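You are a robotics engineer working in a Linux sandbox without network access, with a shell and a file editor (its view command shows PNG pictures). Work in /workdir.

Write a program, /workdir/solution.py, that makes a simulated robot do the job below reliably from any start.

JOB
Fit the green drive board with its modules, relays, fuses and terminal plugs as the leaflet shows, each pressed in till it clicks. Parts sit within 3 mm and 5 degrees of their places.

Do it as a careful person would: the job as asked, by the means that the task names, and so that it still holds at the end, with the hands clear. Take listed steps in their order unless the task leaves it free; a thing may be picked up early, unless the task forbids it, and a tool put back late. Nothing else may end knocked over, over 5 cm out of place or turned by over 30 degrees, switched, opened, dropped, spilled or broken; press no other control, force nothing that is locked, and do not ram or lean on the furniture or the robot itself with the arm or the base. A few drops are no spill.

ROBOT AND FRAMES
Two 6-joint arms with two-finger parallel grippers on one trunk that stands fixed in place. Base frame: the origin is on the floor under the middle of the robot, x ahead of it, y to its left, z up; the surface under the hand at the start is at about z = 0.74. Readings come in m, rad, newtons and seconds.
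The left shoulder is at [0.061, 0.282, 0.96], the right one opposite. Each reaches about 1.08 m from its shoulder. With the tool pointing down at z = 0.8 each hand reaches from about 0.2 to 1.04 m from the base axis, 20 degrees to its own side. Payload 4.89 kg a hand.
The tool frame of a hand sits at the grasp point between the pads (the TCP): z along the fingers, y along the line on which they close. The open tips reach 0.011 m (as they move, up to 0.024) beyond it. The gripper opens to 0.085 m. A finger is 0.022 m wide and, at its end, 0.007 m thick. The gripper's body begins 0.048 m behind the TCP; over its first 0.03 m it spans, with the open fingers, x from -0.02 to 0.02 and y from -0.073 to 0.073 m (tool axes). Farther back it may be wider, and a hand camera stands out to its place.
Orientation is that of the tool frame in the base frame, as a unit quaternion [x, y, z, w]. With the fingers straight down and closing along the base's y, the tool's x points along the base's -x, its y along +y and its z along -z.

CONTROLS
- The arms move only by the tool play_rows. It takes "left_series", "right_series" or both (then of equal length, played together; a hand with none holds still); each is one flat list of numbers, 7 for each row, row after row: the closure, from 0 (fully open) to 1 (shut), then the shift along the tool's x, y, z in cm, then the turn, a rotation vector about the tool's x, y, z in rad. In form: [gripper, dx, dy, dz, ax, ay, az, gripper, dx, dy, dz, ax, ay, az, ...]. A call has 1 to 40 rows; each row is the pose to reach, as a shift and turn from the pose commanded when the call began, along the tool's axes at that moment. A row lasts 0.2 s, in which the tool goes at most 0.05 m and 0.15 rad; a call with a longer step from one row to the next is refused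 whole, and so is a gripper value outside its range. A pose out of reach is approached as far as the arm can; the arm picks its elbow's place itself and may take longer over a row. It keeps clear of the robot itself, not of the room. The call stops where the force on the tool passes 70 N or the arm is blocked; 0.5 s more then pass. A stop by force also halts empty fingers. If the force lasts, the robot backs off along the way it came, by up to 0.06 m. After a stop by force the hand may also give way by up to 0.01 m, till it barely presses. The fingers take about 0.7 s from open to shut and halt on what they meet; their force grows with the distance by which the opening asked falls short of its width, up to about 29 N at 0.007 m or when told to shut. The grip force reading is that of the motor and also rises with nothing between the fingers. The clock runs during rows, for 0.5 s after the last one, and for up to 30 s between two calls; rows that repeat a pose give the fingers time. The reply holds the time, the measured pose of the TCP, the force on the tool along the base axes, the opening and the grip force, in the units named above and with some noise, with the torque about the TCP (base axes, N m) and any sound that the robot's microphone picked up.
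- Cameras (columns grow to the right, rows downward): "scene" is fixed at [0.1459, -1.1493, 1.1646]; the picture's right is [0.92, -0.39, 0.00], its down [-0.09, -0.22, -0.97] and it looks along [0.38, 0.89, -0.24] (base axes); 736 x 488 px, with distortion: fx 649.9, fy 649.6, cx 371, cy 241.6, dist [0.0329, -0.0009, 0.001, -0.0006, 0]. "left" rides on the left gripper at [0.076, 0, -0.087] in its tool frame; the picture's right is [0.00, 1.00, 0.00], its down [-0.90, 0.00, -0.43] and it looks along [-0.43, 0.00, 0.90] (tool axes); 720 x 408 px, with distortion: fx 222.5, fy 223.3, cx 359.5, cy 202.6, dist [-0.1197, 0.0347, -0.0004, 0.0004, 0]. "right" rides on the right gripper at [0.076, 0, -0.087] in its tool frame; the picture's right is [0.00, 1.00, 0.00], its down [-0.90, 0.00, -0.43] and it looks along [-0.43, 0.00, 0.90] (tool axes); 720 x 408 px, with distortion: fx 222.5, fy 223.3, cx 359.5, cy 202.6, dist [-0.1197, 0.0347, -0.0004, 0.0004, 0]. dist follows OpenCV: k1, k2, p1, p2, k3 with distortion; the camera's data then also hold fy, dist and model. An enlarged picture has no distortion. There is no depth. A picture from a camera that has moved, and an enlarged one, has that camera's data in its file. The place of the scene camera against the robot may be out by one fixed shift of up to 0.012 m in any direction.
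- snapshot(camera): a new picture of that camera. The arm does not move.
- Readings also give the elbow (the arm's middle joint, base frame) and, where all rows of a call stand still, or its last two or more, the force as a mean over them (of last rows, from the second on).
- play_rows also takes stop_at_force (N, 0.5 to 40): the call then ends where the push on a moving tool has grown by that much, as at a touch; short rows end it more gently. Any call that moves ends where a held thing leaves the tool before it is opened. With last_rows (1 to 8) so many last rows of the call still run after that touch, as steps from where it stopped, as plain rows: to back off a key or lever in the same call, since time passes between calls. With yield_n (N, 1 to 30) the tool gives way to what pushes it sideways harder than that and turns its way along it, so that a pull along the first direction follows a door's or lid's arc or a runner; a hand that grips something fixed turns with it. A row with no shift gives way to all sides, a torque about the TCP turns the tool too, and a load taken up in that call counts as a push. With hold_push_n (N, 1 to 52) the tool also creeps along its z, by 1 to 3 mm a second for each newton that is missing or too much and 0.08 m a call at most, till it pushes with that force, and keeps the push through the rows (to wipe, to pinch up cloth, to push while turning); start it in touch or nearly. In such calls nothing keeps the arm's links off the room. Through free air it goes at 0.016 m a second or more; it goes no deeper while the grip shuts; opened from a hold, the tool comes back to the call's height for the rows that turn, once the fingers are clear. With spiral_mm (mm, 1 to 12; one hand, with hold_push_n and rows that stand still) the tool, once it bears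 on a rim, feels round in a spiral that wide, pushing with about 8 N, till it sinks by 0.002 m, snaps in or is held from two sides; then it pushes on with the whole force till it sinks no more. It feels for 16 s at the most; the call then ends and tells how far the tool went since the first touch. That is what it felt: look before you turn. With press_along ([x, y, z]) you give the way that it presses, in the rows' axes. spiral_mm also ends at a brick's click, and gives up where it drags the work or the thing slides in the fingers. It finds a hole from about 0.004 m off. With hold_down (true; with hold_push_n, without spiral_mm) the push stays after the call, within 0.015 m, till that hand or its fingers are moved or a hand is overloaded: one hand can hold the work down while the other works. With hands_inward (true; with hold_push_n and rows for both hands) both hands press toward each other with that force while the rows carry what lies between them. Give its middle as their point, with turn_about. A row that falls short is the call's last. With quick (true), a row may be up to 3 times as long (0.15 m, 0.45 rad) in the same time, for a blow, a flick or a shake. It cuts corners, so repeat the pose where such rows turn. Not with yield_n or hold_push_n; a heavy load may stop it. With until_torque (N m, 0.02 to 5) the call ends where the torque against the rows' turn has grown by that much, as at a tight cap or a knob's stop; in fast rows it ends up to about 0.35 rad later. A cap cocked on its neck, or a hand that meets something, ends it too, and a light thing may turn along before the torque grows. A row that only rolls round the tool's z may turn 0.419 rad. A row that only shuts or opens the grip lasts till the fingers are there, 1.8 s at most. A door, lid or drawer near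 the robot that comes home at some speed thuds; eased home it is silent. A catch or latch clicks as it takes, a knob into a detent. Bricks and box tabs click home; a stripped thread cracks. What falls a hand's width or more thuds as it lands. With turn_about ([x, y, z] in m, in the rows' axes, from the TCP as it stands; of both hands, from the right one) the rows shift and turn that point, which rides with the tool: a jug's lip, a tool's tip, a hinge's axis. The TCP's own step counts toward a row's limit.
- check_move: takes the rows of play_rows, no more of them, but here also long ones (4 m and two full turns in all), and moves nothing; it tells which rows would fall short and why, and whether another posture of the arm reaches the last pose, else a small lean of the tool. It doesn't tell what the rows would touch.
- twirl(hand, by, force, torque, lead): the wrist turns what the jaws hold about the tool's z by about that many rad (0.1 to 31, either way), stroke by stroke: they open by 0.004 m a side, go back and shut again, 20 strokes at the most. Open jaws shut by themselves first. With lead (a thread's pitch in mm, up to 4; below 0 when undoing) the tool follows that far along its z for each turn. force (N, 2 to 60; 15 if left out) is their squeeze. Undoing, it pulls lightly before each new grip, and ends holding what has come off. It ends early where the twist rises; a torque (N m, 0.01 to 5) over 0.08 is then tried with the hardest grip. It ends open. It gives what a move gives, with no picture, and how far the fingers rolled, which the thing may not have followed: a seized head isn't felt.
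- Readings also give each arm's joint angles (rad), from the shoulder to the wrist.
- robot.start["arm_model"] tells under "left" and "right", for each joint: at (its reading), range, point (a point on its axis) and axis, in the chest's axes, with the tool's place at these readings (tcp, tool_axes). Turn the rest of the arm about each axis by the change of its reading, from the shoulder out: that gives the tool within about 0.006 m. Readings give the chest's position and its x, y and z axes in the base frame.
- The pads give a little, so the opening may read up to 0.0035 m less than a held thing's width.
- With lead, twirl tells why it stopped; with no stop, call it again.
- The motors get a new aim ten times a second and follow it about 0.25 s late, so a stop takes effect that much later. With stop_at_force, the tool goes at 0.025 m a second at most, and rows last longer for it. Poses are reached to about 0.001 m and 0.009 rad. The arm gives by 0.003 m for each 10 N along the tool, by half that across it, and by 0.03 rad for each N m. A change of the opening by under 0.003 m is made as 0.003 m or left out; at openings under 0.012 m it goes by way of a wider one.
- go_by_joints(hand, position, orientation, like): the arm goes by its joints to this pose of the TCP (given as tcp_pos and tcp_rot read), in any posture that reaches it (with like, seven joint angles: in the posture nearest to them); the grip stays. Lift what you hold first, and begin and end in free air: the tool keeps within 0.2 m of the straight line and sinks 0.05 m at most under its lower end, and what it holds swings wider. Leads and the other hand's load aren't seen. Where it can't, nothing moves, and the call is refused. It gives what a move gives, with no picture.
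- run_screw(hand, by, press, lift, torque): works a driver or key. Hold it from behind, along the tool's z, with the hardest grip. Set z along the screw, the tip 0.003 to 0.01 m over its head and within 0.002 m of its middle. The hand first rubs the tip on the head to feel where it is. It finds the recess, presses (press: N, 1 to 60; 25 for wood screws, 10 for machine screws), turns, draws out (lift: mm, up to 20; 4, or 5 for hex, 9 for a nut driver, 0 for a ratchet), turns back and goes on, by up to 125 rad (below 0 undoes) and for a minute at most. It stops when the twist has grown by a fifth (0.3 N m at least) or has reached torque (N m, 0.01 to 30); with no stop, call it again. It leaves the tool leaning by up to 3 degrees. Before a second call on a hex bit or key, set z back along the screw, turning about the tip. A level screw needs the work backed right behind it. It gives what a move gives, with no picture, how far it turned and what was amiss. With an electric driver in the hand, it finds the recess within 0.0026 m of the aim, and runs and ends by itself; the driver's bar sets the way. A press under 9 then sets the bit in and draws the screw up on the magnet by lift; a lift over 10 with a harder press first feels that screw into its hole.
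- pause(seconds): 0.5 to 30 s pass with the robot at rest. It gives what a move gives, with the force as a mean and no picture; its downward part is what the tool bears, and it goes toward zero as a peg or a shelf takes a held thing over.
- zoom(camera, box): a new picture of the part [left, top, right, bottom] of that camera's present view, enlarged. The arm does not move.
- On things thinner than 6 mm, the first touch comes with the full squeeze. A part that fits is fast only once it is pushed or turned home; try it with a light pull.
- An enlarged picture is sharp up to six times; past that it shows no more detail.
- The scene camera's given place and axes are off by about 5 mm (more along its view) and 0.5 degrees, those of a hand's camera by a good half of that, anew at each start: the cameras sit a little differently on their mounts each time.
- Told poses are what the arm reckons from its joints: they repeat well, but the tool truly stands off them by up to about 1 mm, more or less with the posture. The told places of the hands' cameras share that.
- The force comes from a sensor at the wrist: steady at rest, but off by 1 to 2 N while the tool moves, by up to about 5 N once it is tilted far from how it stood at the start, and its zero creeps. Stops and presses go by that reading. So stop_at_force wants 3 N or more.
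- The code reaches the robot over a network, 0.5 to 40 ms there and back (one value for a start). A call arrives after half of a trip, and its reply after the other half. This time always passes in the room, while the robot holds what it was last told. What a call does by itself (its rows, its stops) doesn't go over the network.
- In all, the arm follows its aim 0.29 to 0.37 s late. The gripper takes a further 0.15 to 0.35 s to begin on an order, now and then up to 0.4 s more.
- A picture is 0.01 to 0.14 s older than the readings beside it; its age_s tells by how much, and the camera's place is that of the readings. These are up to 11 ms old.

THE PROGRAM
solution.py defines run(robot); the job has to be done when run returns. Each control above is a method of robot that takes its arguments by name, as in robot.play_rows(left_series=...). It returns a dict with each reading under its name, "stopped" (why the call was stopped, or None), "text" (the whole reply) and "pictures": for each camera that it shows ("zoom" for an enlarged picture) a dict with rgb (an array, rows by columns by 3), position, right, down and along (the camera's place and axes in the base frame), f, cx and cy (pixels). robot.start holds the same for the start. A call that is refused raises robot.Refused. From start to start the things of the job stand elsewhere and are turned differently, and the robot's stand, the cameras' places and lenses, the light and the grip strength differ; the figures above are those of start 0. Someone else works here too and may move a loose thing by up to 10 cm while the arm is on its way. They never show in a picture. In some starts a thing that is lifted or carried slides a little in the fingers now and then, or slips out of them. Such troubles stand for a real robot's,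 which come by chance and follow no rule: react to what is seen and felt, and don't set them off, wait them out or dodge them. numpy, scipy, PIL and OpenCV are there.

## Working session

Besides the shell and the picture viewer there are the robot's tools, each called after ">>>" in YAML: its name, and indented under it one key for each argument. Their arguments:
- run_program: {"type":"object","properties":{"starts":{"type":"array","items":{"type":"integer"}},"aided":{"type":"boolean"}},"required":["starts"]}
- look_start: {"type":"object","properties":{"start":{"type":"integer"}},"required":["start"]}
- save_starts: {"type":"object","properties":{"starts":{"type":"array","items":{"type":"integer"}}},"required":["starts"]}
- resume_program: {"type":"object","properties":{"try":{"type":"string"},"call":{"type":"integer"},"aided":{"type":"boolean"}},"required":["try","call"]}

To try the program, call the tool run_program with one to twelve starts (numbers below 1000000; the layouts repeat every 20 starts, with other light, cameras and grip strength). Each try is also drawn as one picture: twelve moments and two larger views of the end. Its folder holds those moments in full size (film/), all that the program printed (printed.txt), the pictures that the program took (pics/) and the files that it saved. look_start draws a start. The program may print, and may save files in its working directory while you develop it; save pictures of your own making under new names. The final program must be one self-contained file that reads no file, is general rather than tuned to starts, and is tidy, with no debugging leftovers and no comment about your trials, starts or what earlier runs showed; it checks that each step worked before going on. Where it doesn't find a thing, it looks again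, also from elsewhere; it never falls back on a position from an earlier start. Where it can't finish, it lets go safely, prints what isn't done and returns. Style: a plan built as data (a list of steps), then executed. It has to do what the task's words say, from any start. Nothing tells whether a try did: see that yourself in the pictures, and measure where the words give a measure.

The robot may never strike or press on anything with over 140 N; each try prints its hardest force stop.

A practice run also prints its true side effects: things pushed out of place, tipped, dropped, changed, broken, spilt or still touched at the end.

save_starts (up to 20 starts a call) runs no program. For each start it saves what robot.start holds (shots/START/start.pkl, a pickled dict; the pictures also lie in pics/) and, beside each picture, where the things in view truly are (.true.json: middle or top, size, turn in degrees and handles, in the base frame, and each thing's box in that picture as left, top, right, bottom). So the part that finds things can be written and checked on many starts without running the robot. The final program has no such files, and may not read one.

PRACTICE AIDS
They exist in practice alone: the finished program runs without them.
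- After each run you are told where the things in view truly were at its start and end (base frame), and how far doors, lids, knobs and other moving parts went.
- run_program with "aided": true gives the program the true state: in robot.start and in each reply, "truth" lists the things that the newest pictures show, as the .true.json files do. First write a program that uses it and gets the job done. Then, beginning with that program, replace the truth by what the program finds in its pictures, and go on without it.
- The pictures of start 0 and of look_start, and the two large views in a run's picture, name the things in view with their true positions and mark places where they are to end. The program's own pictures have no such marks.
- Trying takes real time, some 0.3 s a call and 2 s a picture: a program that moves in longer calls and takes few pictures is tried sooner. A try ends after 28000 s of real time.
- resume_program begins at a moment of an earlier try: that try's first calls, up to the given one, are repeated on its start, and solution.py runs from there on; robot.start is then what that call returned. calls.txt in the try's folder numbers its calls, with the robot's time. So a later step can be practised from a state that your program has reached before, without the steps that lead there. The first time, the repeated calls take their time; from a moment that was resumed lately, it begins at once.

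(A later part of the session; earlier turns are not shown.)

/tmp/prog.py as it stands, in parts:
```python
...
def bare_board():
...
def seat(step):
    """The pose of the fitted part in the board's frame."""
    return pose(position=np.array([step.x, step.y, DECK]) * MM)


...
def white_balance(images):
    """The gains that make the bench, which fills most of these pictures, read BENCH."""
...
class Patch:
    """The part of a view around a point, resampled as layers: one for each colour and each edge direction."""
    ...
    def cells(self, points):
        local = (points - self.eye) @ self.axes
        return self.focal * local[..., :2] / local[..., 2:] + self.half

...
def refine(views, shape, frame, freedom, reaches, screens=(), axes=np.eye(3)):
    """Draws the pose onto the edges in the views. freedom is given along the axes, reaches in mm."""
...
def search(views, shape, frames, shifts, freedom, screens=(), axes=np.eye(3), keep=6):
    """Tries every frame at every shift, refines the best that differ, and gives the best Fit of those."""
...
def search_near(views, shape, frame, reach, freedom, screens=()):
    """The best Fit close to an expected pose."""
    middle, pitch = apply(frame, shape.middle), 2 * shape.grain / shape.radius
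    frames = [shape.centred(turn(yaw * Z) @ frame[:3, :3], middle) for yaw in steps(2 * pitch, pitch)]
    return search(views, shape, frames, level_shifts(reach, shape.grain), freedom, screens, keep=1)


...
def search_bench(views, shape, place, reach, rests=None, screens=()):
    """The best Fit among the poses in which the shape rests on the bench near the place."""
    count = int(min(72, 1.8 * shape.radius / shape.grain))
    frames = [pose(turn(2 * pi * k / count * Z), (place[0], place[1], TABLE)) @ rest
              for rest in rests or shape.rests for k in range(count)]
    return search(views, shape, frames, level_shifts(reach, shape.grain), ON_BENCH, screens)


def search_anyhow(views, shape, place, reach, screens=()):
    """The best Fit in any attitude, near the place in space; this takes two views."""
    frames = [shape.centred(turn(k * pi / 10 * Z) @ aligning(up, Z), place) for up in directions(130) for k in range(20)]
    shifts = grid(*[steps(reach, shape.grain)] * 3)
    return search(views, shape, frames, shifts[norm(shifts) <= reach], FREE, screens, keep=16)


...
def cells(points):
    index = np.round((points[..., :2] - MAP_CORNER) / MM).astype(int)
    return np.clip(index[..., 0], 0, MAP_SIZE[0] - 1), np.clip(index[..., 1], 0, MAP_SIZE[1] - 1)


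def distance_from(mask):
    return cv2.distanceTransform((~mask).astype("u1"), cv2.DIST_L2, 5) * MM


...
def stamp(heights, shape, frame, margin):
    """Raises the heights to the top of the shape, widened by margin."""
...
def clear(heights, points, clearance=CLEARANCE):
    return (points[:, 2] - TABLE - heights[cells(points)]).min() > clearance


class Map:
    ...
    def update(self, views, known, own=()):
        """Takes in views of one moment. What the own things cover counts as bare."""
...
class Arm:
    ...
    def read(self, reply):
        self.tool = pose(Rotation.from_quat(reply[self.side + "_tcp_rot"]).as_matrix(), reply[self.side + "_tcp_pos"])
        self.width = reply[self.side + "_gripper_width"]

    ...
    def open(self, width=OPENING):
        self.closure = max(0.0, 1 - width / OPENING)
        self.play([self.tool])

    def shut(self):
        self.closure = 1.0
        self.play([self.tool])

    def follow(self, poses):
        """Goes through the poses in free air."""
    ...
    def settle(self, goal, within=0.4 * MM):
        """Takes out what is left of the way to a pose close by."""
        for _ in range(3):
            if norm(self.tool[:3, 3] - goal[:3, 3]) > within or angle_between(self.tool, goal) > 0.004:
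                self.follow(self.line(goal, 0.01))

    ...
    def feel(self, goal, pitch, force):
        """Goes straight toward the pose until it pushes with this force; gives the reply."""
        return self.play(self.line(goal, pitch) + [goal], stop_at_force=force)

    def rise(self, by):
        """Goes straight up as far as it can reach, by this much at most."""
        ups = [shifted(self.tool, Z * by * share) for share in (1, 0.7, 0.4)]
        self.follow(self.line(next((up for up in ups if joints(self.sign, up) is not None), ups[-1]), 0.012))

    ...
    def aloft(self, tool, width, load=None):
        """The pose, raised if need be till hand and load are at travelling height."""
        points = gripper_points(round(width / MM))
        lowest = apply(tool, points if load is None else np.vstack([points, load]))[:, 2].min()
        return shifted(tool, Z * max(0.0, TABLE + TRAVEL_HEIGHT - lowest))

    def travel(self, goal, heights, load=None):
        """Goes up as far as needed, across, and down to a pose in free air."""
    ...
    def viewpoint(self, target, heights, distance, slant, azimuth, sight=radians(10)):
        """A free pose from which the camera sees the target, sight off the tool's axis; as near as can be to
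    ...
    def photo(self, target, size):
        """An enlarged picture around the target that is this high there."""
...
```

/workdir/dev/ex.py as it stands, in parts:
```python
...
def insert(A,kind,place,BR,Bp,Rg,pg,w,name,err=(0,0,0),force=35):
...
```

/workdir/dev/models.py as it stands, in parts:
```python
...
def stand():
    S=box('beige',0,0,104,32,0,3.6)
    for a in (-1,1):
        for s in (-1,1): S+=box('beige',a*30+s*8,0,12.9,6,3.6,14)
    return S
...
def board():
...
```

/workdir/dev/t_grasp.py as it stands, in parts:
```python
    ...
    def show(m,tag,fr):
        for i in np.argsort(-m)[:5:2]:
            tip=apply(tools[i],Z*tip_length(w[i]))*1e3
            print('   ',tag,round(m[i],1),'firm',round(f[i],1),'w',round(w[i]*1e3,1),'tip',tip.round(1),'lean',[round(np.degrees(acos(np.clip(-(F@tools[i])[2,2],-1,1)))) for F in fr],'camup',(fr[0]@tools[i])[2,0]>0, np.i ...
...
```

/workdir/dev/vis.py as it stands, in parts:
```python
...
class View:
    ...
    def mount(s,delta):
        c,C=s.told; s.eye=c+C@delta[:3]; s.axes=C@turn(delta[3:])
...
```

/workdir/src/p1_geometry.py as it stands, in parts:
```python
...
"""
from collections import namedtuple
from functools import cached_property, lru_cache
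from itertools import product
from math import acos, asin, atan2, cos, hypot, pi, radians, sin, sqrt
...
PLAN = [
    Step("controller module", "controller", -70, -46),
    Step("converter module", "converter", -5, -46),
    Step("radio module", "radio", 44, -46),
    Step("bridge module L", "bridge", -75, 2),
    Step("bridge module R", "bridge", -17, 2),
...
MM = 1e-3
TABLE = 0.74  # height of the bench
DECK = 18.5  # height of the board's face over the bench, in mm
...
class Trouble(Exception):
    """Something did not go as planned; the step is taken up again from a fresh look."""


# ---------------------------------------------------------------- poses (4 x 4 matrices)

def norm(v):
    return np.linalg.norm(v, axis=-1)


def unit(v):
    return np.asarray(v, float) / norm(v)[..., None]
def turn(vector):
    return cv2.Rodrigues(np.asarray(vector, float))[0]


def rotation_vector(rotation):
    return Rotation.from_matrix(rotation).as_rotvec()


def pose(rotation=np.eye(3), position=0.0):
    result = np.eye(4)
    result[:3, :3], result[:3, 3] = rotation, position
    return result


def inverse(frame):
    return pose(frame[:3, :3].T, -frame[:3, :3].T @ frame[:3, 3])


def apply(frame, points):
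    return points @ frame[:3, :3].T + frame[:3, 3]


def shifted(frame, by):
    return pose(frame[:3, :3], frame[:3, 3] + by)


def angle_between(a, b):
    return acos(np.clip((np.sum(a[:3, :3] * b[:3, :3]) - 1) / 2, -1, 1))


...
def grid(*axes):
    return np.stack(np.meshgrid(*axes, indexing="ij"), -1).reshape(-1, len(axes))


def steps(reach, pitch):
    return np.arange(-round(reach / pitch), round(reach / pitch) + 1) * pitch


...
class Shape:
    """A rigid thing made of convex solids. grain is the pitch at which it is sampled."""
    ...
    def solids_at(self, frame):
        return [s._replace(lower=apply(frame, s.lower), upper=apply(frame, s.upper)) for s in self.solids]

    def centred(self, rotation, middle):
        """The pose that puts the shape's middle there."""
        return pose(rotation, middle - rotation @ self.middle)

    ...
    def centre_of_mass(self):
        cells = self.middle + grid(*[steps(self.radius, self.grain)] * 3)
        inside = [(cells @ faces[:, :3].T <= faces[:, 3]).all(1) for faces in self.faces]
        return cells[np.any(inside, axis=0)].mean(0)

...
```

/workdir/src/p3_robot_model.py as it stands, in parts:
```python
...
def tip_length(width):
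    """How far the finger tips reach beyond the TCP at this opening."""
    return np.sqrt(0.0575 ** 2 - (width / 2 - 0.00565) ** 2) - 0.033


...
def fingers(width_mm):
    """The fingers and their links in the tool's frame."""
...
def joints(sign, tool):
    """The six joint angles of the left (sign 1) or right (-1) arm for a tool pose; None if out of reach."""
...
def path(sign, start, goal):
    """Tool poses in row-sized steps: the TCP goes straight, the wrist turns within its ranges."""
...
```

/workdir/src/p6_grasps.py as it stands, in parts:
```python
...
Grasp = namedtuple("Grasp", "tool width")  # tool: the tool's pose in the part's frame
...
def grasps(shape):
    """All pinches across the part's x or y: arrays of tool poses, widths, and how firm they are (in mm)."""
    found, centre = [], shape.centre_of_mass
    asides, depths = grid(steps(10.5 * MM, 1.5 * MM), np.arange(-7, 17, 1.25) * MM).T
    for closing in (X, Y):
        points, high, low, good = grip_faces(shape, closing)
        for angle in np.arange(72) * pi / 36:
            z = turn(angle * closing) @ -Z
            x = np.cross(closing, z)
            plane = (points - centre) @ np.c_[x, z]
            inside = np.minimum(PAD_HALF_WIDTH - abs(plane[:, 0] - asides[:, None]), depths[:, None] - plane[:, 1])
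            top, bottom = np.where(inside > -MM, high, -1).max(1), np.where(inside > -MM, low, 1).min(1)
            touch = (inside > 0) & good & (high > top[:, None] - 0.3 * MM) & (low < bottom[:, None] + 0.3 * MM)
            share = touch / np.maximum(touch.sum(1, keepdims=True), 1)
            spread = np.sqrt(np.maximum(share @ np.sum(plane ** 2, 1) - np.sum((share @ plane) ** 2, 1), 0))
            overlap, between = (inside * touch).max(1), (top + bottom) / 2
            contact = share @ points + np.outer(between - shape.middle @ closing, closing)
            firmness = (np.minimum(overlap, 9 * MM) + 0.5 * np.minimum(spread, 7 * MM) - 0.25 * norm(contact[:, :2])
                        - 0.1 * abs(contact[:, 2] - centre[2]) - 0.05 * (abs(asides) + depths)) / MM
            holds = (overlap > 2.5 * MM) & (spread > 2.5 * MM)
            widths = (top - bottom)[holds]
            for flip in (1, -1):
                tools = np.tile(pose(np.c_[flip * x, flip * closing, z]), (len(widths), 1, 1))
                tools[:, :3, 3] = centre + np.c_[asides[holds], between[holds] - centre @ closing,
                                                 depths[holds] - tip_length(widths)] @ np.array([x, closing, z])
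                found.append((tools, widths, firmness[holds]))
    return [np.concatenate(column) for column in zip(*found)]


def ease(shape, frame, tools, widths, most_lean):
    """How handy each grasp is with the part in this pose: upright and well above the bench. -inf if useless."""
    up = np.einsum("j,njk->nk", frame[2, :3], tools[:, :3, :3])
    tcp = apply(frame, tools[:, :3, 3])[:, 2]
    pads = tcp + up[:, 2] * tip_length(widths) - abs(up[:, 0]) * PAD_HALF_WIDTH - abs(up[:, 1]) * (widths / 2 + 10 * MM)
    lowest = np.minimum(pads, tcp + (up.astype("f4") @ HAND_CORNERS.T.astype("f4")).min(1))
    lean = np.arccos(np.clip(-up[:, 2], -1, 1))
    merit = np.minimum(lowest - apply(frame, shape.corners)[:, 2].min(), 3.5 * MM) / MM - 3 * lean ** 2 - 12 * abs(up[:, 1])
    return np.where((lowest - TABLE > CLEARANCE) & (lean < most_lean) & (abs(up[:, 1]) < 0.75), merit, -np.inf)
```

```bash
cd /workdir/src && python3 - <<'E'
s=open('p6_grasps.py').read()
s=s.replace('''            firmness = (np.minimum(overlap, 9 * MM) + 0.5 * np.minimum(spread, 7 * MM) - 0.25 * norm(contact[:, :2])
                        - 0.1 * abs(contact[:, 2] - centre[2]) - 0.05 * (abs(asides) + depths)) / MM
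''','''            swallowed = ((depths[:, None] - plane[:, 1]) * touch).max(1)
            firmness = (np.minimum(overlap, 9 * MM) + 0.5 * np.minimum(spread, 7 * MM) + 0.2 * np.minimum(swallowed, 18 * MM)
                        - 0.25 * norm(contact[:, :2]) - 0.1 * abs(contact[:, 2] - centre[2]) - 0.05 * (abs(asides) + depths)) / MM
''')
s=s.replace('''    merit = np.minimum(lowest - apply(frame, shape.corners)[:, 2].min(), 3.5 * MM) / MM - 3 * lean ** 2 - 12 * abs(up[:, 1])
''','''    room = np.minimum(lowest - apply(frame, shape.corners)[:, 2].min(), 3.5 * MM)
    merit = room / MM - 4 * lean * (1 + lean) - 12 * abs(up[:, 1])
''')
open('p6_grasps.py','w').write(s)
E
cat > p8_planning.py <<'E'
# ---------------------------------------------------------------- choosing the next move of a part

class Fixture:
    """Something in which parts are set, and where it was last seen."""

    def __init__(self, name, shape, frame=None):
        self.name, self.shape, self.frame = name, shape, frame

    @property
    def thing(self):
        return self.shape, self.frame


Goal = namedtuple("Goal", "fixture places")  # places: poses of the part in the fixture's frame, all tilted alike
Move = namedtuple("Move", "arm grasp gap fixture place")
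BARE_BENCH = Fixture("bench", None, np.eye(4))
MOST_LEAN, MOST_LEAN_PRESSING = radians(61), radians(21)


class Planner:
    """Finds a grasp and a place that bring a part nearer to its socket: into the socket if it can be done,
    else upright (a fuse into its stand), else as upright as can be, else just to where there is more room."""

    def __init__(self, step, arms, board, stand, heights):
        self.step, self.shape, self.arms = step, PARTS[step.kind], arms
        self.board, self.stand, self.heights = board, stand, heights

    def goals(self, frame, progress_only=False):
        turns = [pose(turn(yaw * Z)) for yaw in ((0, pi) if self.shape.symmetric else (0,))]
        yield Goal(self.board, [seat(self.step) @ half for half in turns])
        if "fuse" in self.step.kind and self.stand.frame is not None and frame[2, 2] < 0.95:
            yield Goal(self.stand, [slot @ half for slot in STAND_SLOTS for half in turns])
        spots = self.free_spots(frame[:3, 3])
        rests = sorted(self.shape.rests, key=lambda rest: (-round(rest[2, 2], 1), -rest[2, :3] @ frame[2, :3]))
        for rest in rests:
            if not progress_only or rest[2, 2] > frame[2, 2] + 0.2:
                for spot in spots:
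                    yield Goal(BARE_BENCH, [pose(turn(yaw * Z), spot) @ rest for yaw in steps(pi, pi / 9)[1:]])

    @cached_property
    def room(self):
        return distance_from(self.heights > 0)

    def free_spots(self, near):
        """A few roomy places on the bench, on the way from near to the board."""
        points = grid(np.arange(0.38, 0.86, 0.015), np.arange(-0.5, 0.45, 0.015), [TABLE])
        room = self.room[cells(points)]
        cost = norm(points - near) + 0.6 * norm(points - self.board.frame[:3, 3]) + 6 * np.maximum(0.075 - room, 0)
        cost[room < 0.04] = np.inf
        spots = []
        while len(spots) < 3 and np.isfinite(cost.min()):
            spots.append(points[cost.argmin()])
            cost[norm(points - spots[-1]) < 0.1] = np.inf
        return spots

    def gap(self, arm, tool, width, heights):
        """The widest of the gaps with which the open hand fits there, or 0."""
        if not (arm.fits(tool, width + GAPS[-1], heights) and arm.fits(tool, width, self.heights)):
            return 0
        return next(gap for gap in GAPS if arm.fits(tool, width + gap, heights))

    def place_for(self, arm, grasp, goal, start, accept):
        """The place of the goal, free and acceptable, to which the arm has the least way from start."""
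        here, ways = joints(arm.sign, start), []
        for place in goal.places:
            tool = goal.fixture.frame @ place @ grasp.tool
            there = joints(arm.sign, tool)
            if there is not None and joints(arm.sign, arm.aloft(tool, grasp.width, self.load(grasp))) is not None:
                ways.append((0 if here is None else norm(there - here), place, tool))
        return next((place for _, place, tool in sorted(ways, key=lambda way: way[0])
                     if self.gap(arm, tool, grasp.width, self.heights) and accept(goal, place)), None)

    def load(self, grasp):
        return apply(inverse(grasp.tool), self.shape.corners[::7])

    def ease_at(self, goal, tools, widths):
        lean = MOST_LEAN_PRESSING if goal.fixture is self.board else MOST_LEAN
        return ease(self.shape, goal.fixture.frame @ goal.places[0], tools, widths, lean)

    def first_move(self, frame, progress_only=False):
        """The best Move for a part that rests in this pose, or None."""
        tools, widths, firmness = grasps(self.shape)
        merit = firmness + ease(self.shape, frame, tools, widths, MOST_LEAN)
        usable = np.isfinite(merit)
        tools, widths, merit = tools[usable], widths[usable], merit[usable]
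        around = self.heights.copy()
        stamp(around, self.shape, frame, MM)
        known = {}

        @lru_cache(maxsize=None)
        def gap(arm, i):
            tool = frame @ tools[i]
            return joints(arm.sign, arm.aloft(tool, widths[i])) is not None and self.gap(arm, tool, widths[i], around)

        def leads_on(goal, place):
            if progress_only or goal.fixture is not BARE_BENCH:
                return True
            if place.tobytes() not in known:
                known[place.tobytes()] = self.first_move(place, progress_only=True) is not None
            return known[place.tobytes()]

        for goal in self.goals(frame, progress_only):
            total = merit + self.ease_at(goal, tools, widths)
            picks = ((arm, i) for i in np.argsort(-total)[:np.isfinite(total).sum()] for arm in self.arms if gap(arm, i))
            for arm, i in islice(picks, 40 if goal.fixture is BARE_BENCH else None):
                grasp = Grasp(tools[i], widths[i])
                place = self.place_for(arm, grasp, goal, frame @ grasp.tool, leads_on)
                if place is not None:
                    return Move(arm, grasp, gap(arm, i), goal.fixture, place)
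        return None

    def move_from_hand(self, arm, grasp, bench_only=False):
        """The best Move for a part that is already held, or None."""
        for goal in self.goals(shifted(np.eye(4) * 0, arm.tool[:3, 3])):
            if (goal.fixture is BARE_BENCH or not bench_only) and \
                    np.isfinite(self.ease_at(goal, grasp.tool[None], np.array([grasp.width]))[0]):
                place = self.place_for(arm, grasp, goal, arm.tool, lambda *_: True)
                if place is not None:
                    return Move(arm, grasp, 0, goal.fixture, place)
        return None


E
sed -i 's/^from itertools import product/from itertools import islice, product/' p1_geometry.py
cat > p9_job.py <<'E'
# ---------------------------------------------------------------- the job

SURVEY = [(x, y) for y in (0.22, -0.28) for x in (0.76, 0.58, 0.38)]  # where the cameras look down from
SURVEY_HEIGHT = 1.053
UNCALIBRATED = (0.01, 0.01, 0.01, 0.02, 0.02, 0.1)
ATTEMPTS = 14  # moves and mishaps allowed for one part
PRESS_FORCES = (28, 40)


def convincing(fit):
    return fit.edges > 0.4 and fit.colour > 0.2


def sure(fit):
    return fit.edges > 0.58 and fit.colour > 0.2


def best(fits):
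    return max(fits, key=lambda fit: fit.score)


class Job:
    def __init__(self, robot):
        self.arms = [Arm(robot, "right"), Arm(robot, "left")]  # the one at work comes first
        self.board = Fixture("board", Shape(bare_board(), BOARD_GRAIN))
        self.stand = Fixture("fuse stand", STAND)
        self.map = self.survey_views = None
        self.hints = {}  # for each kind of part, the poses in which one was seen, the likeliest first
        self.board_views = []  # (arm, board's pose, view): the board as it should look
        self.board_in_doubt = False
        self.closed_on = None  # the planner and grasp of what the hand holds

    # ------------------------------------------------------------ getting to know the bench

    @property
    def known(self):
        return [fixture.thing for fixture in (self.board, self.stand) if fixture.frame is not None]

    def heights(self, margin=2):
        return self.map.heights(self.known, margin) if self.map else np.zeros(MAP_SIZE, "f4")

    def use(self, arm):
        """Parks the other arm."""
        if arm is not self.arms[0]:
            self.arms.reverse()
        other = self.arms[1]
        if norm(other.tool[:3, 3] - other.park[:3, 3]) > 0.02:
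            other.travel(other.park, self.heights())
        return arm

    def look(self, target, size, distance=0.2, slant=radians(10), turned=0.0, sight=radians(10), arms=None, load=None):
        """Brings a camera over the target and takes a picture."""
        heights = self.heights()
        for arm in arms or sorted(self.arms, key=lambda arm: -arm.sign * target[1] - 0.15 * (arm is self.arms[0])):
            tool = arm.viewpoint(target, heights, distance, slant, np.clip(arm.azimuth, -1.5, 1.5) + turned, sight)
            if tool is not None:
                self.use(arm).travel(tool, heights, load)
                return arm.photo(target, size)
        raise Trouble("no camera can be brought there")

    def survey(self, shift=0.0):
        """Pictures of the whole bench from above."""
        views = []
        for arm in sorted(self.arms, key=lambda arm: -arm.sign):
            if self.map:
                self.use(arm)
            for x, y in SURVEY:
                if y * arm.sign > 0:
                    tool = pose(DOWN, (x - arm.mount[0, 3] * -1 - shift, y - shift * arm.sign, SURVEY_HEIGHT))
                    arm.follow(path(arm.sign, arm.tool, shifted(arm.tool, Z * max(0.0, SURVEY_HEIGHT - arm.tool[2, 3]))) or [])
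                    arm.follow(path(arm.sign, arm.tool, tool))
                    views.append(arm.photo(np.array([x - shift + 0.07, y - shift * arm.sign, TABLE]), 0.44))
        self.survey_views, self.hints = views, {}

    def sightings(self, views, shape, count, wanted=None, rests=None):
        """Fits of the shape at the strongest spots of its colours in the views, the best first."""
        found = sorted(((strength, place, view) for view in views
                        for strength, place in spots(view, shape, shape.centre_of_mass[2], wanted)),
                       key=lambda spot: -spot[0] / sqrt(1 + 4 * norm(spot[1][:2] - spot[2].eye[:2])))
        places, fits = [], []
        for _, place, view in found:
            if len(fits) < count and all(norm(place - other) > shape.radius for other in places):
                places.append(place)
                fits.append(search_bench([view], shape, place, 0.012 + 0.35 * shape.radius, rests))
        return sorted(fits, key=lambda fit: -fit.score)

    def on_bench(self, points):
        """Which points are neither on the board nor among the tall things."""
        local = abs(apply(inverse(self.board.frame), points))
        return ((local[..., 0] > 0.112) | (local[..., 1] > 0.076)) & (self.map.tall[cells(points)] == 0)

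    def find_board(self):
        for shift in (0.0, 0.05, -0.04):
            self.survey(shift)
            if not self.map:
                for arm in self.arms:
                    arm.camera.gains = white_balance([view.rgb for view in self.survey_views if view.camera is arm.camera])
            fits = self.sightings(self.survey_views, self.board.shape, 3, rests=[np.eye(4)])
            if fits and fits[0].colour > 0.5:
                self.board.frame = pose(turn(atan2(fits[0].frame[1, 0], fits[0].frame[0, 0]) * Z), (*fits[0].frame[:2, 3], TABLE))
                return
        raise Trouble("the board is not to be seen")

    def calibrate(self, arm):
        """Looks at the board from four sides to learn how the arm's camera really sits."""
        shape = self.board.shape
        for _ in range(3):
            views, frames = [], []
            for azimuth, slant in ((-1.9, 22), (-0.6, 10), (0.6, 10), (1.9, 22)):
                views.append(self.look(apply(self.board.frame, shape.middle), 0.25, 0.24, radians(slant),
                                       azimuth - np.clip(arm.azimuth, -1.5, 1.5), radians(slant), [arm]))
                frames.append(self.track(self.board, views[-1], freedom=UNCALIBRATED))
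            for _ in range(3):
                frames = [refine([view], shape, frame, UNCALIBRATED, (3, 2, 1.5, 1, 1, 0.7)) for view, frame in zip(views, frames)]
                frames = [calibrate(views, shape, frames)] * len(views)
            if graded([Patch(view, shape, frames[0][:3, 3], 0) for view in views], frames[0]).edges > 0.68:
                self.board.frame = frames[0]
                return
            arm.camera.offset = np.eye(4)
        raise Trouble(f"the {arm.side} camera's pictures of the board do not agree")

    def prepare(self):
        self.find_board()
        first_seen = self.board.frame
        self.map = Map(self.survey_views, self.known)
        for arm in list(self.arms):
            self.calibrate(arm)
        stands = self.sightings(self.survey_views, STAND, 3, self.on_bench, [np.eye(4)])
        if stands and convincing(stands[0]):
            self.stand.frame = stands[0].frame
        self.map = Map(self.survey_views, [(self.board.shape, first_seen)] + self.known[1:])
        self.view_board()

    def track(self, fixture, view, screens=(), freedom=ON_BENCH):
        """Brings the fixture's pose up to date from a view, also if it has been moved; gives the pose."""
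        fit = search_near([view], fixture.shape, fixture.frame, 0.015, freedom, screens)
        if not sure(fit):
            moved = [search_near([view], fixture.shape, other.frame, 0.006, freedom, screens)
                     for other in self.sightings([view], fixture.shape, 2, rests=[np.eye(4)])]
            fit = best([fit] + moved)
        if not (convincing(fit) and fit.colour > 0.4):
            raise Moved(fixture)
        fixture.frame = fit.frame
        return fit.frame

    def recover(self, fixture, load=None, screens=lambda view: ()):
        """Looks for a fixture that is no longer where it was, from higher up and from several sides."""
        for turned in (0.0, 1.5, -3.0):
            view = self.look(fixture.frame[:3, 3], 0.45, 0.33, turned=turned, arms=self.arms[:1], load=load)
            with suppress(Moved):
                return self.track(fixture, view, screens(view))
        raise Trouble(f"the {fixture.name} is not to be seen")

    def view_board(self):
        """Takes two pictures of the whole board and keeps them for comparison."""
        arm, views = self.arms[0], []
        for _ in range(4):
            before = self.board.frame
            across = atan2(before[1, 1], before[0, 1]) - np.clip(arm.azimuth, -1.5, 1.5)
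            turned, slant = ((across + pi / 2) % pi - pi / 2, 10) if not views else (-1.4 * np.sign(arm.azimuth), 30)
            view = self.look(apply(before, self.board.shape.middle), 0.25, 0.26, radians(slant), turned, radians(12), [arm])
            try:
                self.track(self.board, view)
            except Moved:
                self.recover(self.board)
            views = views + [view] if norm(self.board.frame[:3, 3] - before[:3, 3]) < 0.01 else []
            if len(views) == 2:
                self.map.update(views, self.known)
                self.board_views = [(arm, self.board.frame, view) for view in views]
                return views
        raise Trouble("the board does not stay in place")

    # ------------------------------------------------------------ finding a part

    def find(self, kind):
        """The pose of a loose part of this kind, from two close looks."""
        shape = PARTS[kind]
        for shift in (None, 0.0, 0.05, -0.04):
            if shift is not None:
                self.survey(shift)
                self.board_in_doubt = True
            if kind not in self.hints:
                self.hints[kind] = [fit.frame for fit in self.sightings(self.survey_views, shape, 6, self.on_bench) if fit.edges > 0.25]
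            if self.board_in_doubt:
                frame = self.find_on_board(shape)
                if frame is not None:
                    return frame
                self.board_in_doubt = False
            while self.hints[kind]:
                frame = self.inspect(shape, self.hints[kind].pop(0))
                if frame is not None:
                    return frame
        raise Stuck("no such part is to be found")

    def inspect(self, shape, hint):
        """Looks closely at the hinted pose, and around it if the part is not there."""
        screens, expected = self.known, apply(hint, shape.middle)
        first = self.look(expected, 0.24)
        fits = [search_near([first], shape, hint, 0.008, ON_BENCH, screens)]
        if not sure(fits[0]):
            fits += self.sightings([first], shape, 3, self.on_bench)
        guess = best(fits)
        if guess.colour < 0.15:
            return None
        place = apply(guess.frame, shape.middle)
        views = [first, self.second_look(place)]
        fit = search_near(views, shape, guess.frame, 0.006, ON_BENCH, screens)
        other = search_bench(views, shape, place, 0.012, screens=screens)
        fit = other if other.score > 1.05 * fit.score else fit
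        if not sure(fit):
            other = search_anyhow(views, shape, place, 0.02, screens)
            fit = other if other.score > 1.1 * fit.score else fit
        if not convincing(fit):
            return None
        self.map.update(views[:1], self.known, [(shape, fit.frame)])
        return fit.frame

    def second_look(self, place, slant=33):
        arm = self.arms[0]
        return self.look(place, 0.1, 0.23, radians(slant), -1.2 * np.sign(arm.azimuth), radians(18), [arm])

    def find_on_board(self, shape):
        """Compares the board with how it looked, and gives the pose of a part that has come to lie on it."""
        views = []
        for arm, frame, earlier in self.board_views:
            self.use(arm).travel(earlier.tool, self.heights())
            views.append(arm.photo(apply(frame, self.board.shape.middle), 0.25))
            with suppress(Moved):
                if norm(self.track(self.board, views[-1])[:3, 3] - frame[:3, 3]) < 2 * MM:
                    views[-1].before = earlier

        def near_board(points):
            return (abs(apply(inverse(self.board.frame), points))[..., :2] < (0.135, 0.1)).all(-1)

        screens = self.known
        for _, place in spots(views[0], shape, DECK * MM + 0.012, near_board)[:2]:
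            fit = search_anyhow(views, shape, place, 0.026, screens)
            if fit.edges > 0.3 and fit.colour > 0.1:
                place = apply(fit.frame, shape.middle)
                close = [self.look(place, 0.1, arms=self.arms[:1]), self.second_look(place, 28)]
                fit = search_near(close + views, shape, fit.frame, 0.004, FREE, screens)
                if fit.edges > 0.35:
                    return fit.frame
        return None

    # ------------------------------------------------------------ moving a part

    def planner(self, step, margin=2):
        return Planner(step, self.arms, self.board, self.stand, self.heights(margin))

    def pick(self, planner, move, frame):
        """Takes hold of the part; gives the grasp as it came out."""
        arm, shape, grasp = self.use(move.arm), planner.shape, move.grasp
        arm.open(grasp.width + move.gap)
        arm.travel(arm.aloft(frame @ grasp.tool, arm.width), planner.heights)
        view, tight = arm.photo(apply(frame, shape.middle), 0.07), (2 * MM, 2 * MM, 0.2 * MM, 0.003, 0.003, 0.03)
        fit = search_near([view], shape, frame, 0.003, tight, self.known)
        if fit.edges < 0.35 or norm(apply(fit.frame, shape.middle) - apply(frame, shape.middle)) > 4 * MM:
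            raise Trouble("the part is not where it was")
        goal = fit.frame @ grasp.tool
        arm.settle(shifted(goal, Z * (arm.tool[2, 3] - goal[2, 3])))
        if arm.feel(goal, 4 * MM, GUARD_FORCE)["stopped"] and arm.tool[2, 3] > goal[2, 3] + 1.5 * MM:
            raise Trouble("the fingers met something on the way down")
        if arm.tool[2, 3] > goal[2, 3] + 0.5 * MM:
            arm.feel(goal, MM, GUARD_FORCE)
        arm.shut()
        if abs(arm.width - grasp.width) > 3 * MM:
            arm.open(grasp.width + move.gap)
            raise Trouble("the fingers did not close on the part as expected")
        drift = inverse(arm.tool) @ goal
        return Grasp(grasp.tool @ inverse(pose(position=drift[:3, 3] * (1, 0, 1))), grasp.width)

    def measure_hold(self, arm, shape, grasp):
        """The grasp as the camera shows it now, for the part may have slid in the fingers."""
        frame, axes = arm.tool @ inverse(grasp.tool), arm.tool[:3, :3]
        middle = apply(frame, shape.middle)
        view = arm.photo(middle, 2.6 * shape.radius)
        still = refine([view], shape, frame, (MM, 0.7 * MM, 0.3 * MM, 0.01, 0.02, 0.01), (1.2, 1, 0.8, 0.6, 0.5), axes=axes)
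        fit = graded([Patch(view, shape, middle, 0)], still)
        if fit.edges < 0.62:
            frames = [shape.centred(turn(angle * axes[:, 1]) @ frame[:3, :3], middle - Z * drop)
                      for angle in steps(0.6, 0.1) for drop in np.arange(-2, 16, 2) * MM]
            shifts = grid(steps(3 * MM, shape.grain), steps(2.5 * MM, shape.grain), [0]) @ axes.T
            slid = search([view], shape, frames, shifts, (2 * MM, MM, 2 * MM, 0.015, 0.1, 0.015), axes=axes, keep=4)
            fit = slid if slid.score > fit.score + 0.1 * abs(fit.score) else fit
        if fit.edges < 0.3:
            raise Trouble("the part does not sit in the fingers as it should")
        return Grasp(inverse(fit.frame) @ arm.tool, arm.width if abs(arm.width - grasp.width) > 2 * MM else grasp.width), view

    def bring(self, planner, move):
        """Carries the part over its place, and looks at hold and fixture; gives the Move as it then stands."""
        arm, fixture, shape = move.arm, move.fixture, planner.shape
        for _ in range(5):
            load = planner.load(move.grasp)
            target = move.fixture.frame @ move.place @ move.grasp.tool
            arm.travel(arm.aloft(target, arm.width, load), planner.heights, load)
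            grasp, _ = self.measure_hold(arm, shape, move.grasp)
            self.closed_on, fixture = (planner, grasp), move.fixture
            if fixture is not BARE_BENCH:
                def held(view):
                    return [(shape, view.tool @ inverse(grasp.tool))]
                view = arm.photo(apply(fixture.frame, move.place[:3, 3]), 0.15)
                try:
                    self.track(fixture, view, held(view))
                except Moved:
                    self.recover(fixture, load, held)
                planner = self.planner(planner.step)
            now = fixture.frame @ move.place @ grasp.tool
            move = move._replace(grasp=grasp, gap=planner.gap(arm, now, grasp.width, planner.heights))
            if not move.gap:
                move = planner.move_from_hand(arm, grasp)
                if move is None:
                    break
            elif norm(now[:2, 3] - arm.tool[:2, 3]) < 0.012 and angle_between(now, arm.tool) < 0.12:
                return move
        raise Trouble("there is no room to set the part down as it is held")

    def lower(self, move, above, aside=0.0):
        """Brings the part straight down to just above its place; gives the tool's pose for the place."""
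        arm, goal = move.arm, shifted(move.fixture.frame @ move.place @ move.grasp.tool, aside)
        arm.settle(shifted(goal, Z * (arm.tool[2, 3] - goal[2, 3])), MM)
        if arm.feel(shifted(goal, Z * above), 5 * MM, GUARD_FORCE)["stopped"]:
            raise Trouble("the part met something on the way down")
        arm.settle(shifted(goal, Z * above), 0.2 * MM)
        return goal

    def release(self, move):
        move.arm.open(move.grasp.width + move.gap)
        self.closed_on = None
        move.arm.rise(0.05)

    def set_down(self, planner, move):
        """Sets the part on the bench or into the stand; says whether it went down all the way."""
        goal = self.lower(move, 13 * MM if move.fixture is self.stand else 6 * MM)
        move.arm.feel(shifted(goal, -6 * MM * Z), 1.5 * MM, 3)
        if move.arm.tool[2, 3] > goal[2, 3] + 4 * MM and move.fixture is self.stand:
            return False
        self.hints[planner.step.kind].insert(0, move.arm.tool @ inverse(move.grasp.tool))
        self.release(move)
        return True

    def press(self, move, goal):
        """Presses the part into its socket; says whether it went home."""
        arm = move.arm
        for force in PRESS_FORCES:
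            reply = arm.feel(shifted(goal, -Z * (force / 3.2 + 3) * MM), 1.5 * MM, force)
            left = arm.tool[2, 3] - goal[2, 3]
            if "snap" in reply["text"]:
                return True
            if left > 6 * MM:
                return False
        return left < MM

    def carry_out(self, planner, move, frame):
        """Does one Move; says whether the part went home in its socket."""
        move = move._replace(grasp=self.pick(planner, move, frame))
        self.closed_on = planner, move.grasp
        for _ in range(4):
            move.arm.rise(0.02)
            move = self.bring(planner, move)
            if move.fixture is not self.board:
                if self.set_down(planner, move):
                    return False
            elif self.press(move, self.lower(move, 13 * MM)):
                self.release(move)
                return True
        raise Trouble(f"the part does not go into the {move.fixture.name}")

    def check_seat(self, step):
        """Looks whether the part sits in its place, and if so adds it to the board."""
        shape, bare = PARTS[step.kind], self.board.shape
        earlier = self.board_views
        self.board.shape = Shape(bare.solids + shape.solids_at(seat(step)), BOARD_GRAIN)
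        views = self.view_board()
        place, screens = self.board.frame @ seat(step), [(bare, self.board.frame)]
        frames = [shifted(place, Z * up * MM) for up in (0, 3, 6, 9)]
        fit = best([search_near(views, shape, frame, 0.002, (MM, MM, 2 * MM, 0.05, 0.05, 0.05), screens) for frame in frames])
        if fit.edges > 0.3 and norm(fit.frame[:3, 3] - place[:3, 3]) < 2 * MM and angle_between(fit.frame, place) < radians(4):
            return True
        self.board.shape, self.board_views, self.board_in_doubt = bare, earlier, True
        return False

    def let_go(self):
        """Sets down what the hand holds, on a free spot if it can, and lifts the open hand clear."""
        arm = self.arms[0]
        if arm.holding and self.closed_on:
            planner, grasp = self.closed_on
            with suppress(Trouble):
                arm.rise(0.02)
                move = self.planner(planner.step).move_from_hand(arm, grasp, bench_only=True)
                if move:
                    load = planner.load(grasp)
                    arm.travel(arm.aloft(move.place @ grasp.tool, arm.width, load), self.heights(), load)
            with suppress(Trouble):
                for _ in range(3):
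                    if arm.feel(shifted(arm.tool, -0.1 * Z), 3 * MM, 3)["stopped"]:
                        break
        if self.closed_on:
            planner, grasp = self.closed_on
            below = arm.tool @ inverse(grasp.tool)
            self.hints[planner.step.kind].insert(0, shifted(below, Z * (TABLE - apply(below, planner.shape.corners)[:, 2].min())))
            self.closed_on, self.board_in_doubt = None, True
        if arm.closure:
            arm.open(min(arm.width + GAPS[1], OPENING))
        arm.rise(max(0.01, arm.aloft(arm.tool, arm.width)[2, 3] - arm.tool[2, 3]))

    def fit(self, step):
        for _ in range(ATTEMPTS):
            try:
                self.arms[0].open()
                frame = self.find(step.kind)
                for margin in (2, 0, -3):
                    planner = self.planner(step, margin)
                    move = planner.first_move(frame)
                    if move:
                        break
                else:
                    raise Trouble("no hand can get at the part")
                try:
                    if self.carry_out(planner, move, frame):
                        move.arm.open()
                        if self.check_seat(step):
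                            return
                except Trouble:
                    if not self.closed_on:
                        self.hints[step.kind].insert(0, frame)
                    raise
            except Trouble as trouble:
                print(f"{step.name}: {trouble}")
                with suppress(Trouble):
                    self.let_go()
        raise Stuck("too many attempts failed")

    def finish(self):
        for arm in self.arms:
            with suppress(Trouble):
                arm.open()
                arm.travel(arm.park, self.heights())


def run(robot):
    job, left = Job(robot), list(PLAN)
    try:
        job.prepare()
        while left:
            job.fit(left[0])
            print(f"fitted: {left.pop(0).name}")
    except (Trouble, Stuck) as trouble:
        print(f"stopped, as {trouble}; not fitted: {', '.join(step.name for step in left)}")
    job.finish()
E
python3 - <<'E'
s=open('/workdir/src/p1_geometry.py').read()
s=s.replace("from collections import namedtuple\n","from collections import namedtuple\nfrom contextlib import suppress\n")
s=s.replace('''taken up again from a fresh look."""
''','''taken up again from a fresh look."""


class Moved(Trouble):
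    """The board or the stand is not where it was."""


class Stuck(Exception):
    """The step cannot be done."""
''')
open('/workdir/src/p1_geometry.py','w').write(s)
E
cat > /workdir/dev/debug.py <<'E'


# ================================================================ DEV ONLY
import pickle as _pk, time as _time, sys as _sys, traceback as _tb, os as _os
cv2.setNumThreads(1)
np.set_printoptions(precision=3, suppress=True, linewidth=200)
_log = open("log.txt", "w", buffering=1)
_S = dict(n=0, calls=0, t=0.0, truth=None)
def _say(*a):
    print(f"[c{_S['calls']} v{_S['n']} t{_S['t']:.0f} cpu{_time.process_time():.0f}]", *a, file=_log)
def _fmt(T):
    return "None" if T is None else f"p={np.round(T[:3,3]*1e3,1)} up={np.round(T[2,:3],2)} yaw={np.degrees(atan2(T[1,0],T[0,0])):.0f}"
def _ff(f): return f"s{f.score*1e6:.0f} c{f.colour:.2f} e{f.edges:.2f} {_fmt(f.frame)}"
class _Robot:
    def __init__(s, r): s.r, s.Refused, s.start = r, r.Refused, r.start
    def __getattr__(s, name):
        def call(**kw):
            try: o = getattr(s.r, name)(**kw)
            except s.Refused as e:
                _S['calls'] += 1; _say("REFUSED", name, e); raise
            _S['calls'] += 1; _S['t'] = o.get('time', _S['t']); _S['truth'] = o.get('truth')
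            if name == 'play_rows':
                side = 'left' if 'left_series' in kw else 'right'
                ex = [l for l in o['text'].split('\n') if not l.startswith(('left_', 'right_', 'time', 'chest', 'truth')) and 'joints allow' not in l and 'as much as was asked' not in l]
                if ex or 'stop_at_force' in kw or 'hold_push_n' in kw:
                    _say("   rows", side, len(kw[side+'_series'])//7, {k: v for k, v in kw.items() if 'series' not in k}, np.array(o[side+'_tcp_pos'])*1e3, o[side+'_force'], o[side+'_gripper_width'], 'STOP' if o['stopped'] else '', ' '.join(ex)[:300])
            return o
        return call
_photo = Arm.photo
def _photo2(self, target, size):
    v = _photo(self, target, size); _S['n'] += 1; v.n = _S['n']
    _pk.dump(dict(jpg=cv2.imencode('.png', v.rgb)[1], focal=v.focal, centre=v.centre, told=v.told, tool=v.tool, width=self.width, side=self.side,
                  offset=self.camera.offset, gains=self.camera.gains, truth=_S['truth'], target=target, who=_sys._getframe(1).f_code.co_name + '<' + _sys._getframe(2).f_code.co_name), open(f"v{v.n:03d}.pkl", "wb"))
    return v
Arm.photo = _photo2
_names = {id(s): k for k, s in dict(PARTS, stand=STAND).items()}
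def _wrap_search(name):
    f = globals()[name]
    def g(views, shape, *a, **k):
        r = f(views, shape, *a, **k); who = _sys._getframe(1).f_code.co_name
        if not who.startswith('search'):
            _say("  ", who, name, [v.n for v in views], _names.get(id(shape), 'board'), _ff(r))
            _pk.dump(([v.n for v in views], _names.get(id(shape), 'board'), r.frame, who), open("fits.pkl", "ab"))
        return r
    globals()[name] = g
for _n in ("search_near", "search_bench", "search_anyhow", "search"): _wrap_search(_n)
_graded = graded
def graded(patches, frame, screens=()):
    r = _graded(patches, frame, screens); who = _sys._getframe(1).f_code.co_name
    if who in ('measure_hold', 'calibrate'):
        _say("  ", who, 'graded', [p.view.n for p in patches], _ff(r))
        _pk.dump(([p.view.n for p in patches], _names.get(id(patches[0].shape), 'board'), r.frame, who), open("fits.pkl", "ab"))
    return r
def _wrap(cls, name, show):
    f = getattr(cls, name)
    def g(self, *a, **k):
        try: r = f(self, *a, **k)
        except (Trouble, Stuck) as e:
            _say(name, "RAISED", type(e).__name__, e); raise
        m = show(self, r, *a, **k)
        if m is not None: _say(name, m)
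        return r
    setattr(cls, name, g)
def _mv(m):
    if m is None: return "None"
    return f"{m.arm.side} -> {m.fixture.name} {_fmt(m.place)} | w{m.grasp.width*1e3:.1f} gap{m.gap*1e3:.1f} tip{np.round(apply(m.grasp.tool, Z*tip_length(m.grasp.width))*1e3,1)} z{np.round(m.grasp.tool[:3,2],2)}"
def _dg(a, b):
    D = inverse(b.tool) @ a.tool; m = (apply(inverse(b.tool), Z*0.015) - apply(inverse(a.tool), Z*0.015)) * 1e3
    return f"moved {m.round(2)} rot {np.degrees(rotation_vector(D[:3,:3])).round(1)}"
_wrap(Planner, 'first_move', lambda s, r, fr, progress_only=False: None if progress_only else _mv(r))
_wrap(Planner, 'move_from_hand', lambda s, r, *a, **k: _mv(r))
_wrap(Job, 'find', lambda s, r, k: f"{k} {_fmt(r)}")
_wrap(Job, 'calibrate', lambda s, r, arm: f"{arm.side} {arm.camera.offset[:3,3]*1e3} {rotation_vector(arm.camera.offset[:3,:3])*1e3}")
_wrap(Job, 'measure_hold', lambda s, r, arm, shape, grasp, *a, **k: _dg(grasp, r if isinstance(r, Grasp) else r[0]))
_wrap(Job, 'press', lambda s, r, move, goal, *a, **k: f"{r} left {(move.arm.tool[:3,3]-goal[:3,3])*1e3}")
_wrap(Job, 'set_down', lambda s, r, *a, **k: f"{r}")
_wrap(Job, 'check_seat', lambda s, r, step: f"{step.name} {r} =========")
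for _n in ('pick', 'bring', 'lower', 'let_go', 'track', 'view_board'): _wrap(Job, _n, lambda *a, **k: None)
_run = run
def run(robot):
    try: _run(_Robot(robot))
    except Exception: _say(_tb.format_exc()); raise
    finally: print(f"calls {_S['calls']} views {_S['n']} sim {_S['t']:.0f} cpu {_time.process_time():.0f}")
E
cat > /workdir/dev/build.py <<'E'
import glob,sys
src=''.join(open(f).read() for f in sorted(glob.glob('/workdir/src/p[0-9]*.py')))
for extra in sys.argv[1:]: src+=open('/workdir/dev/'+extra+'.py').read()
open('/workdir/solution.py','w').write(src); compile(src,'solution.py','exec'); print(len(src.split('\n')),'lines')
E
cd /workdir && python3 dev/build.py debug && python3 -m pyflakes solution.py 2>/dev/null | head
```

```text
1741 lines
```

>>> run_program:
  starts: [3]
  aided: true

```text
start 3: the program ran to its end; ended at 1148 s after 530 calls; force stops 0; side effects: none; picture: runs/012_start3/film.png
truly, at the start (base frame, m): drive board middle [0.574, -0.145, 0.754], turned 12.0 degrees; bridge module middle [0.763, 0.043, 0.753], turned 20.0 degrees; bridge module middle [0.619, -0.464, 0.753], turned -170.0 degrees; controller module middle [0.713, 0.146, 0.749], turned -40.0 degrees; converter module middle [0.607, -0.286, 0.75], turned 43.0 degrees; radio module middle [0.421, 0.086, 0.749], turned -28.0 degrees; grey relay middle [0.619, 0.055, 0.753], turned 83.0 degrees; grey relay middle [0.675, -0.279, 0.753], turned -169.0 degrees; yellow fuse middle [0.37, -0.25, 0.744], turned 164.0 degrees; pink fuse middle [0.756, -0.139, 0.744], turned 62.0 degrees; green terminal plug middle [0.58, -0.009, 0.747], turned -140.0 degrees; green terminal plug middle [0.775, -0.253, 0.747], turned -99.0 degrees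; orange terminal plug middle [0.493, 0.026, 0.747], turned -136.0 degrees; black post sleeve middle [0.69, 0.275, 0.759], turned -90.0 degrees; brass thumb nut middle [0.62, 0.275, 0.747], turned -90.0 degrees; black post sleeve middle [0.7, 0.215, 0.759], turned -90.0 degrees
truly, at the end (base frame, m): drive board middle [0.567, -0.147, 0.754], turned 12.0 degrees; bridge module middle [0.494, -0.16, 0.773], turned 12.0 degrees; bridge module middle [0.55, -0.148, 0.772], turned 12.0 degrees; controller module middle [0.509, -0.206, 0.769], turned 12.0 degrees; converter module middle [0.572, -0.193, 0.769], turned 12.0 degrees; radio module middle [0.62, -0.182, 0.777], turned 12.0 degrees; grey relay middle [0.619, 0.055, 0.753], turned 83.0 degrees; grey relay middle [0.675, -0.279, 0.753], turned -169.0 degrees; yellow fuse middle [0.37, -0.25, 0.744], turned 164.0 degrees; pink fuse middle [0.756, -0.139, 0.744], turned 62.0 degrees; green terminal plug middle [0.58, -0.009, 0.747], turned -140.0 degrees; green terminal plug middle [0.775, -0.253, 0.747], turned -99.0 degrees; orange terminal plug middle [0.493, 0.026, 0.747], turned -136.0 degrees; blue bearing bridge middle [0.545, 0.445, 0.755], turned -90.0 degrees; black banana plug middle [0.578, -0.715, 0.747], turned -90.0 degrees; bridge rest middle [0.545, 0.445, 0.746], turned -90.0 degrees
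fitted: controller module
fitted: converter module
fitted: radio module
bridge module L: the part met something on the way down
fitted: bridge module L
stopped, as no such part is to be found; not fitted: bridge module R, relay K1, relay K2, pink fuse (4 A), yellow fuse (20 A), orange plug (12 V IN), green plug (MOTOR L), green plug (MOTOR R)
calls 530 views 134 sim 1148 cpu 140
```

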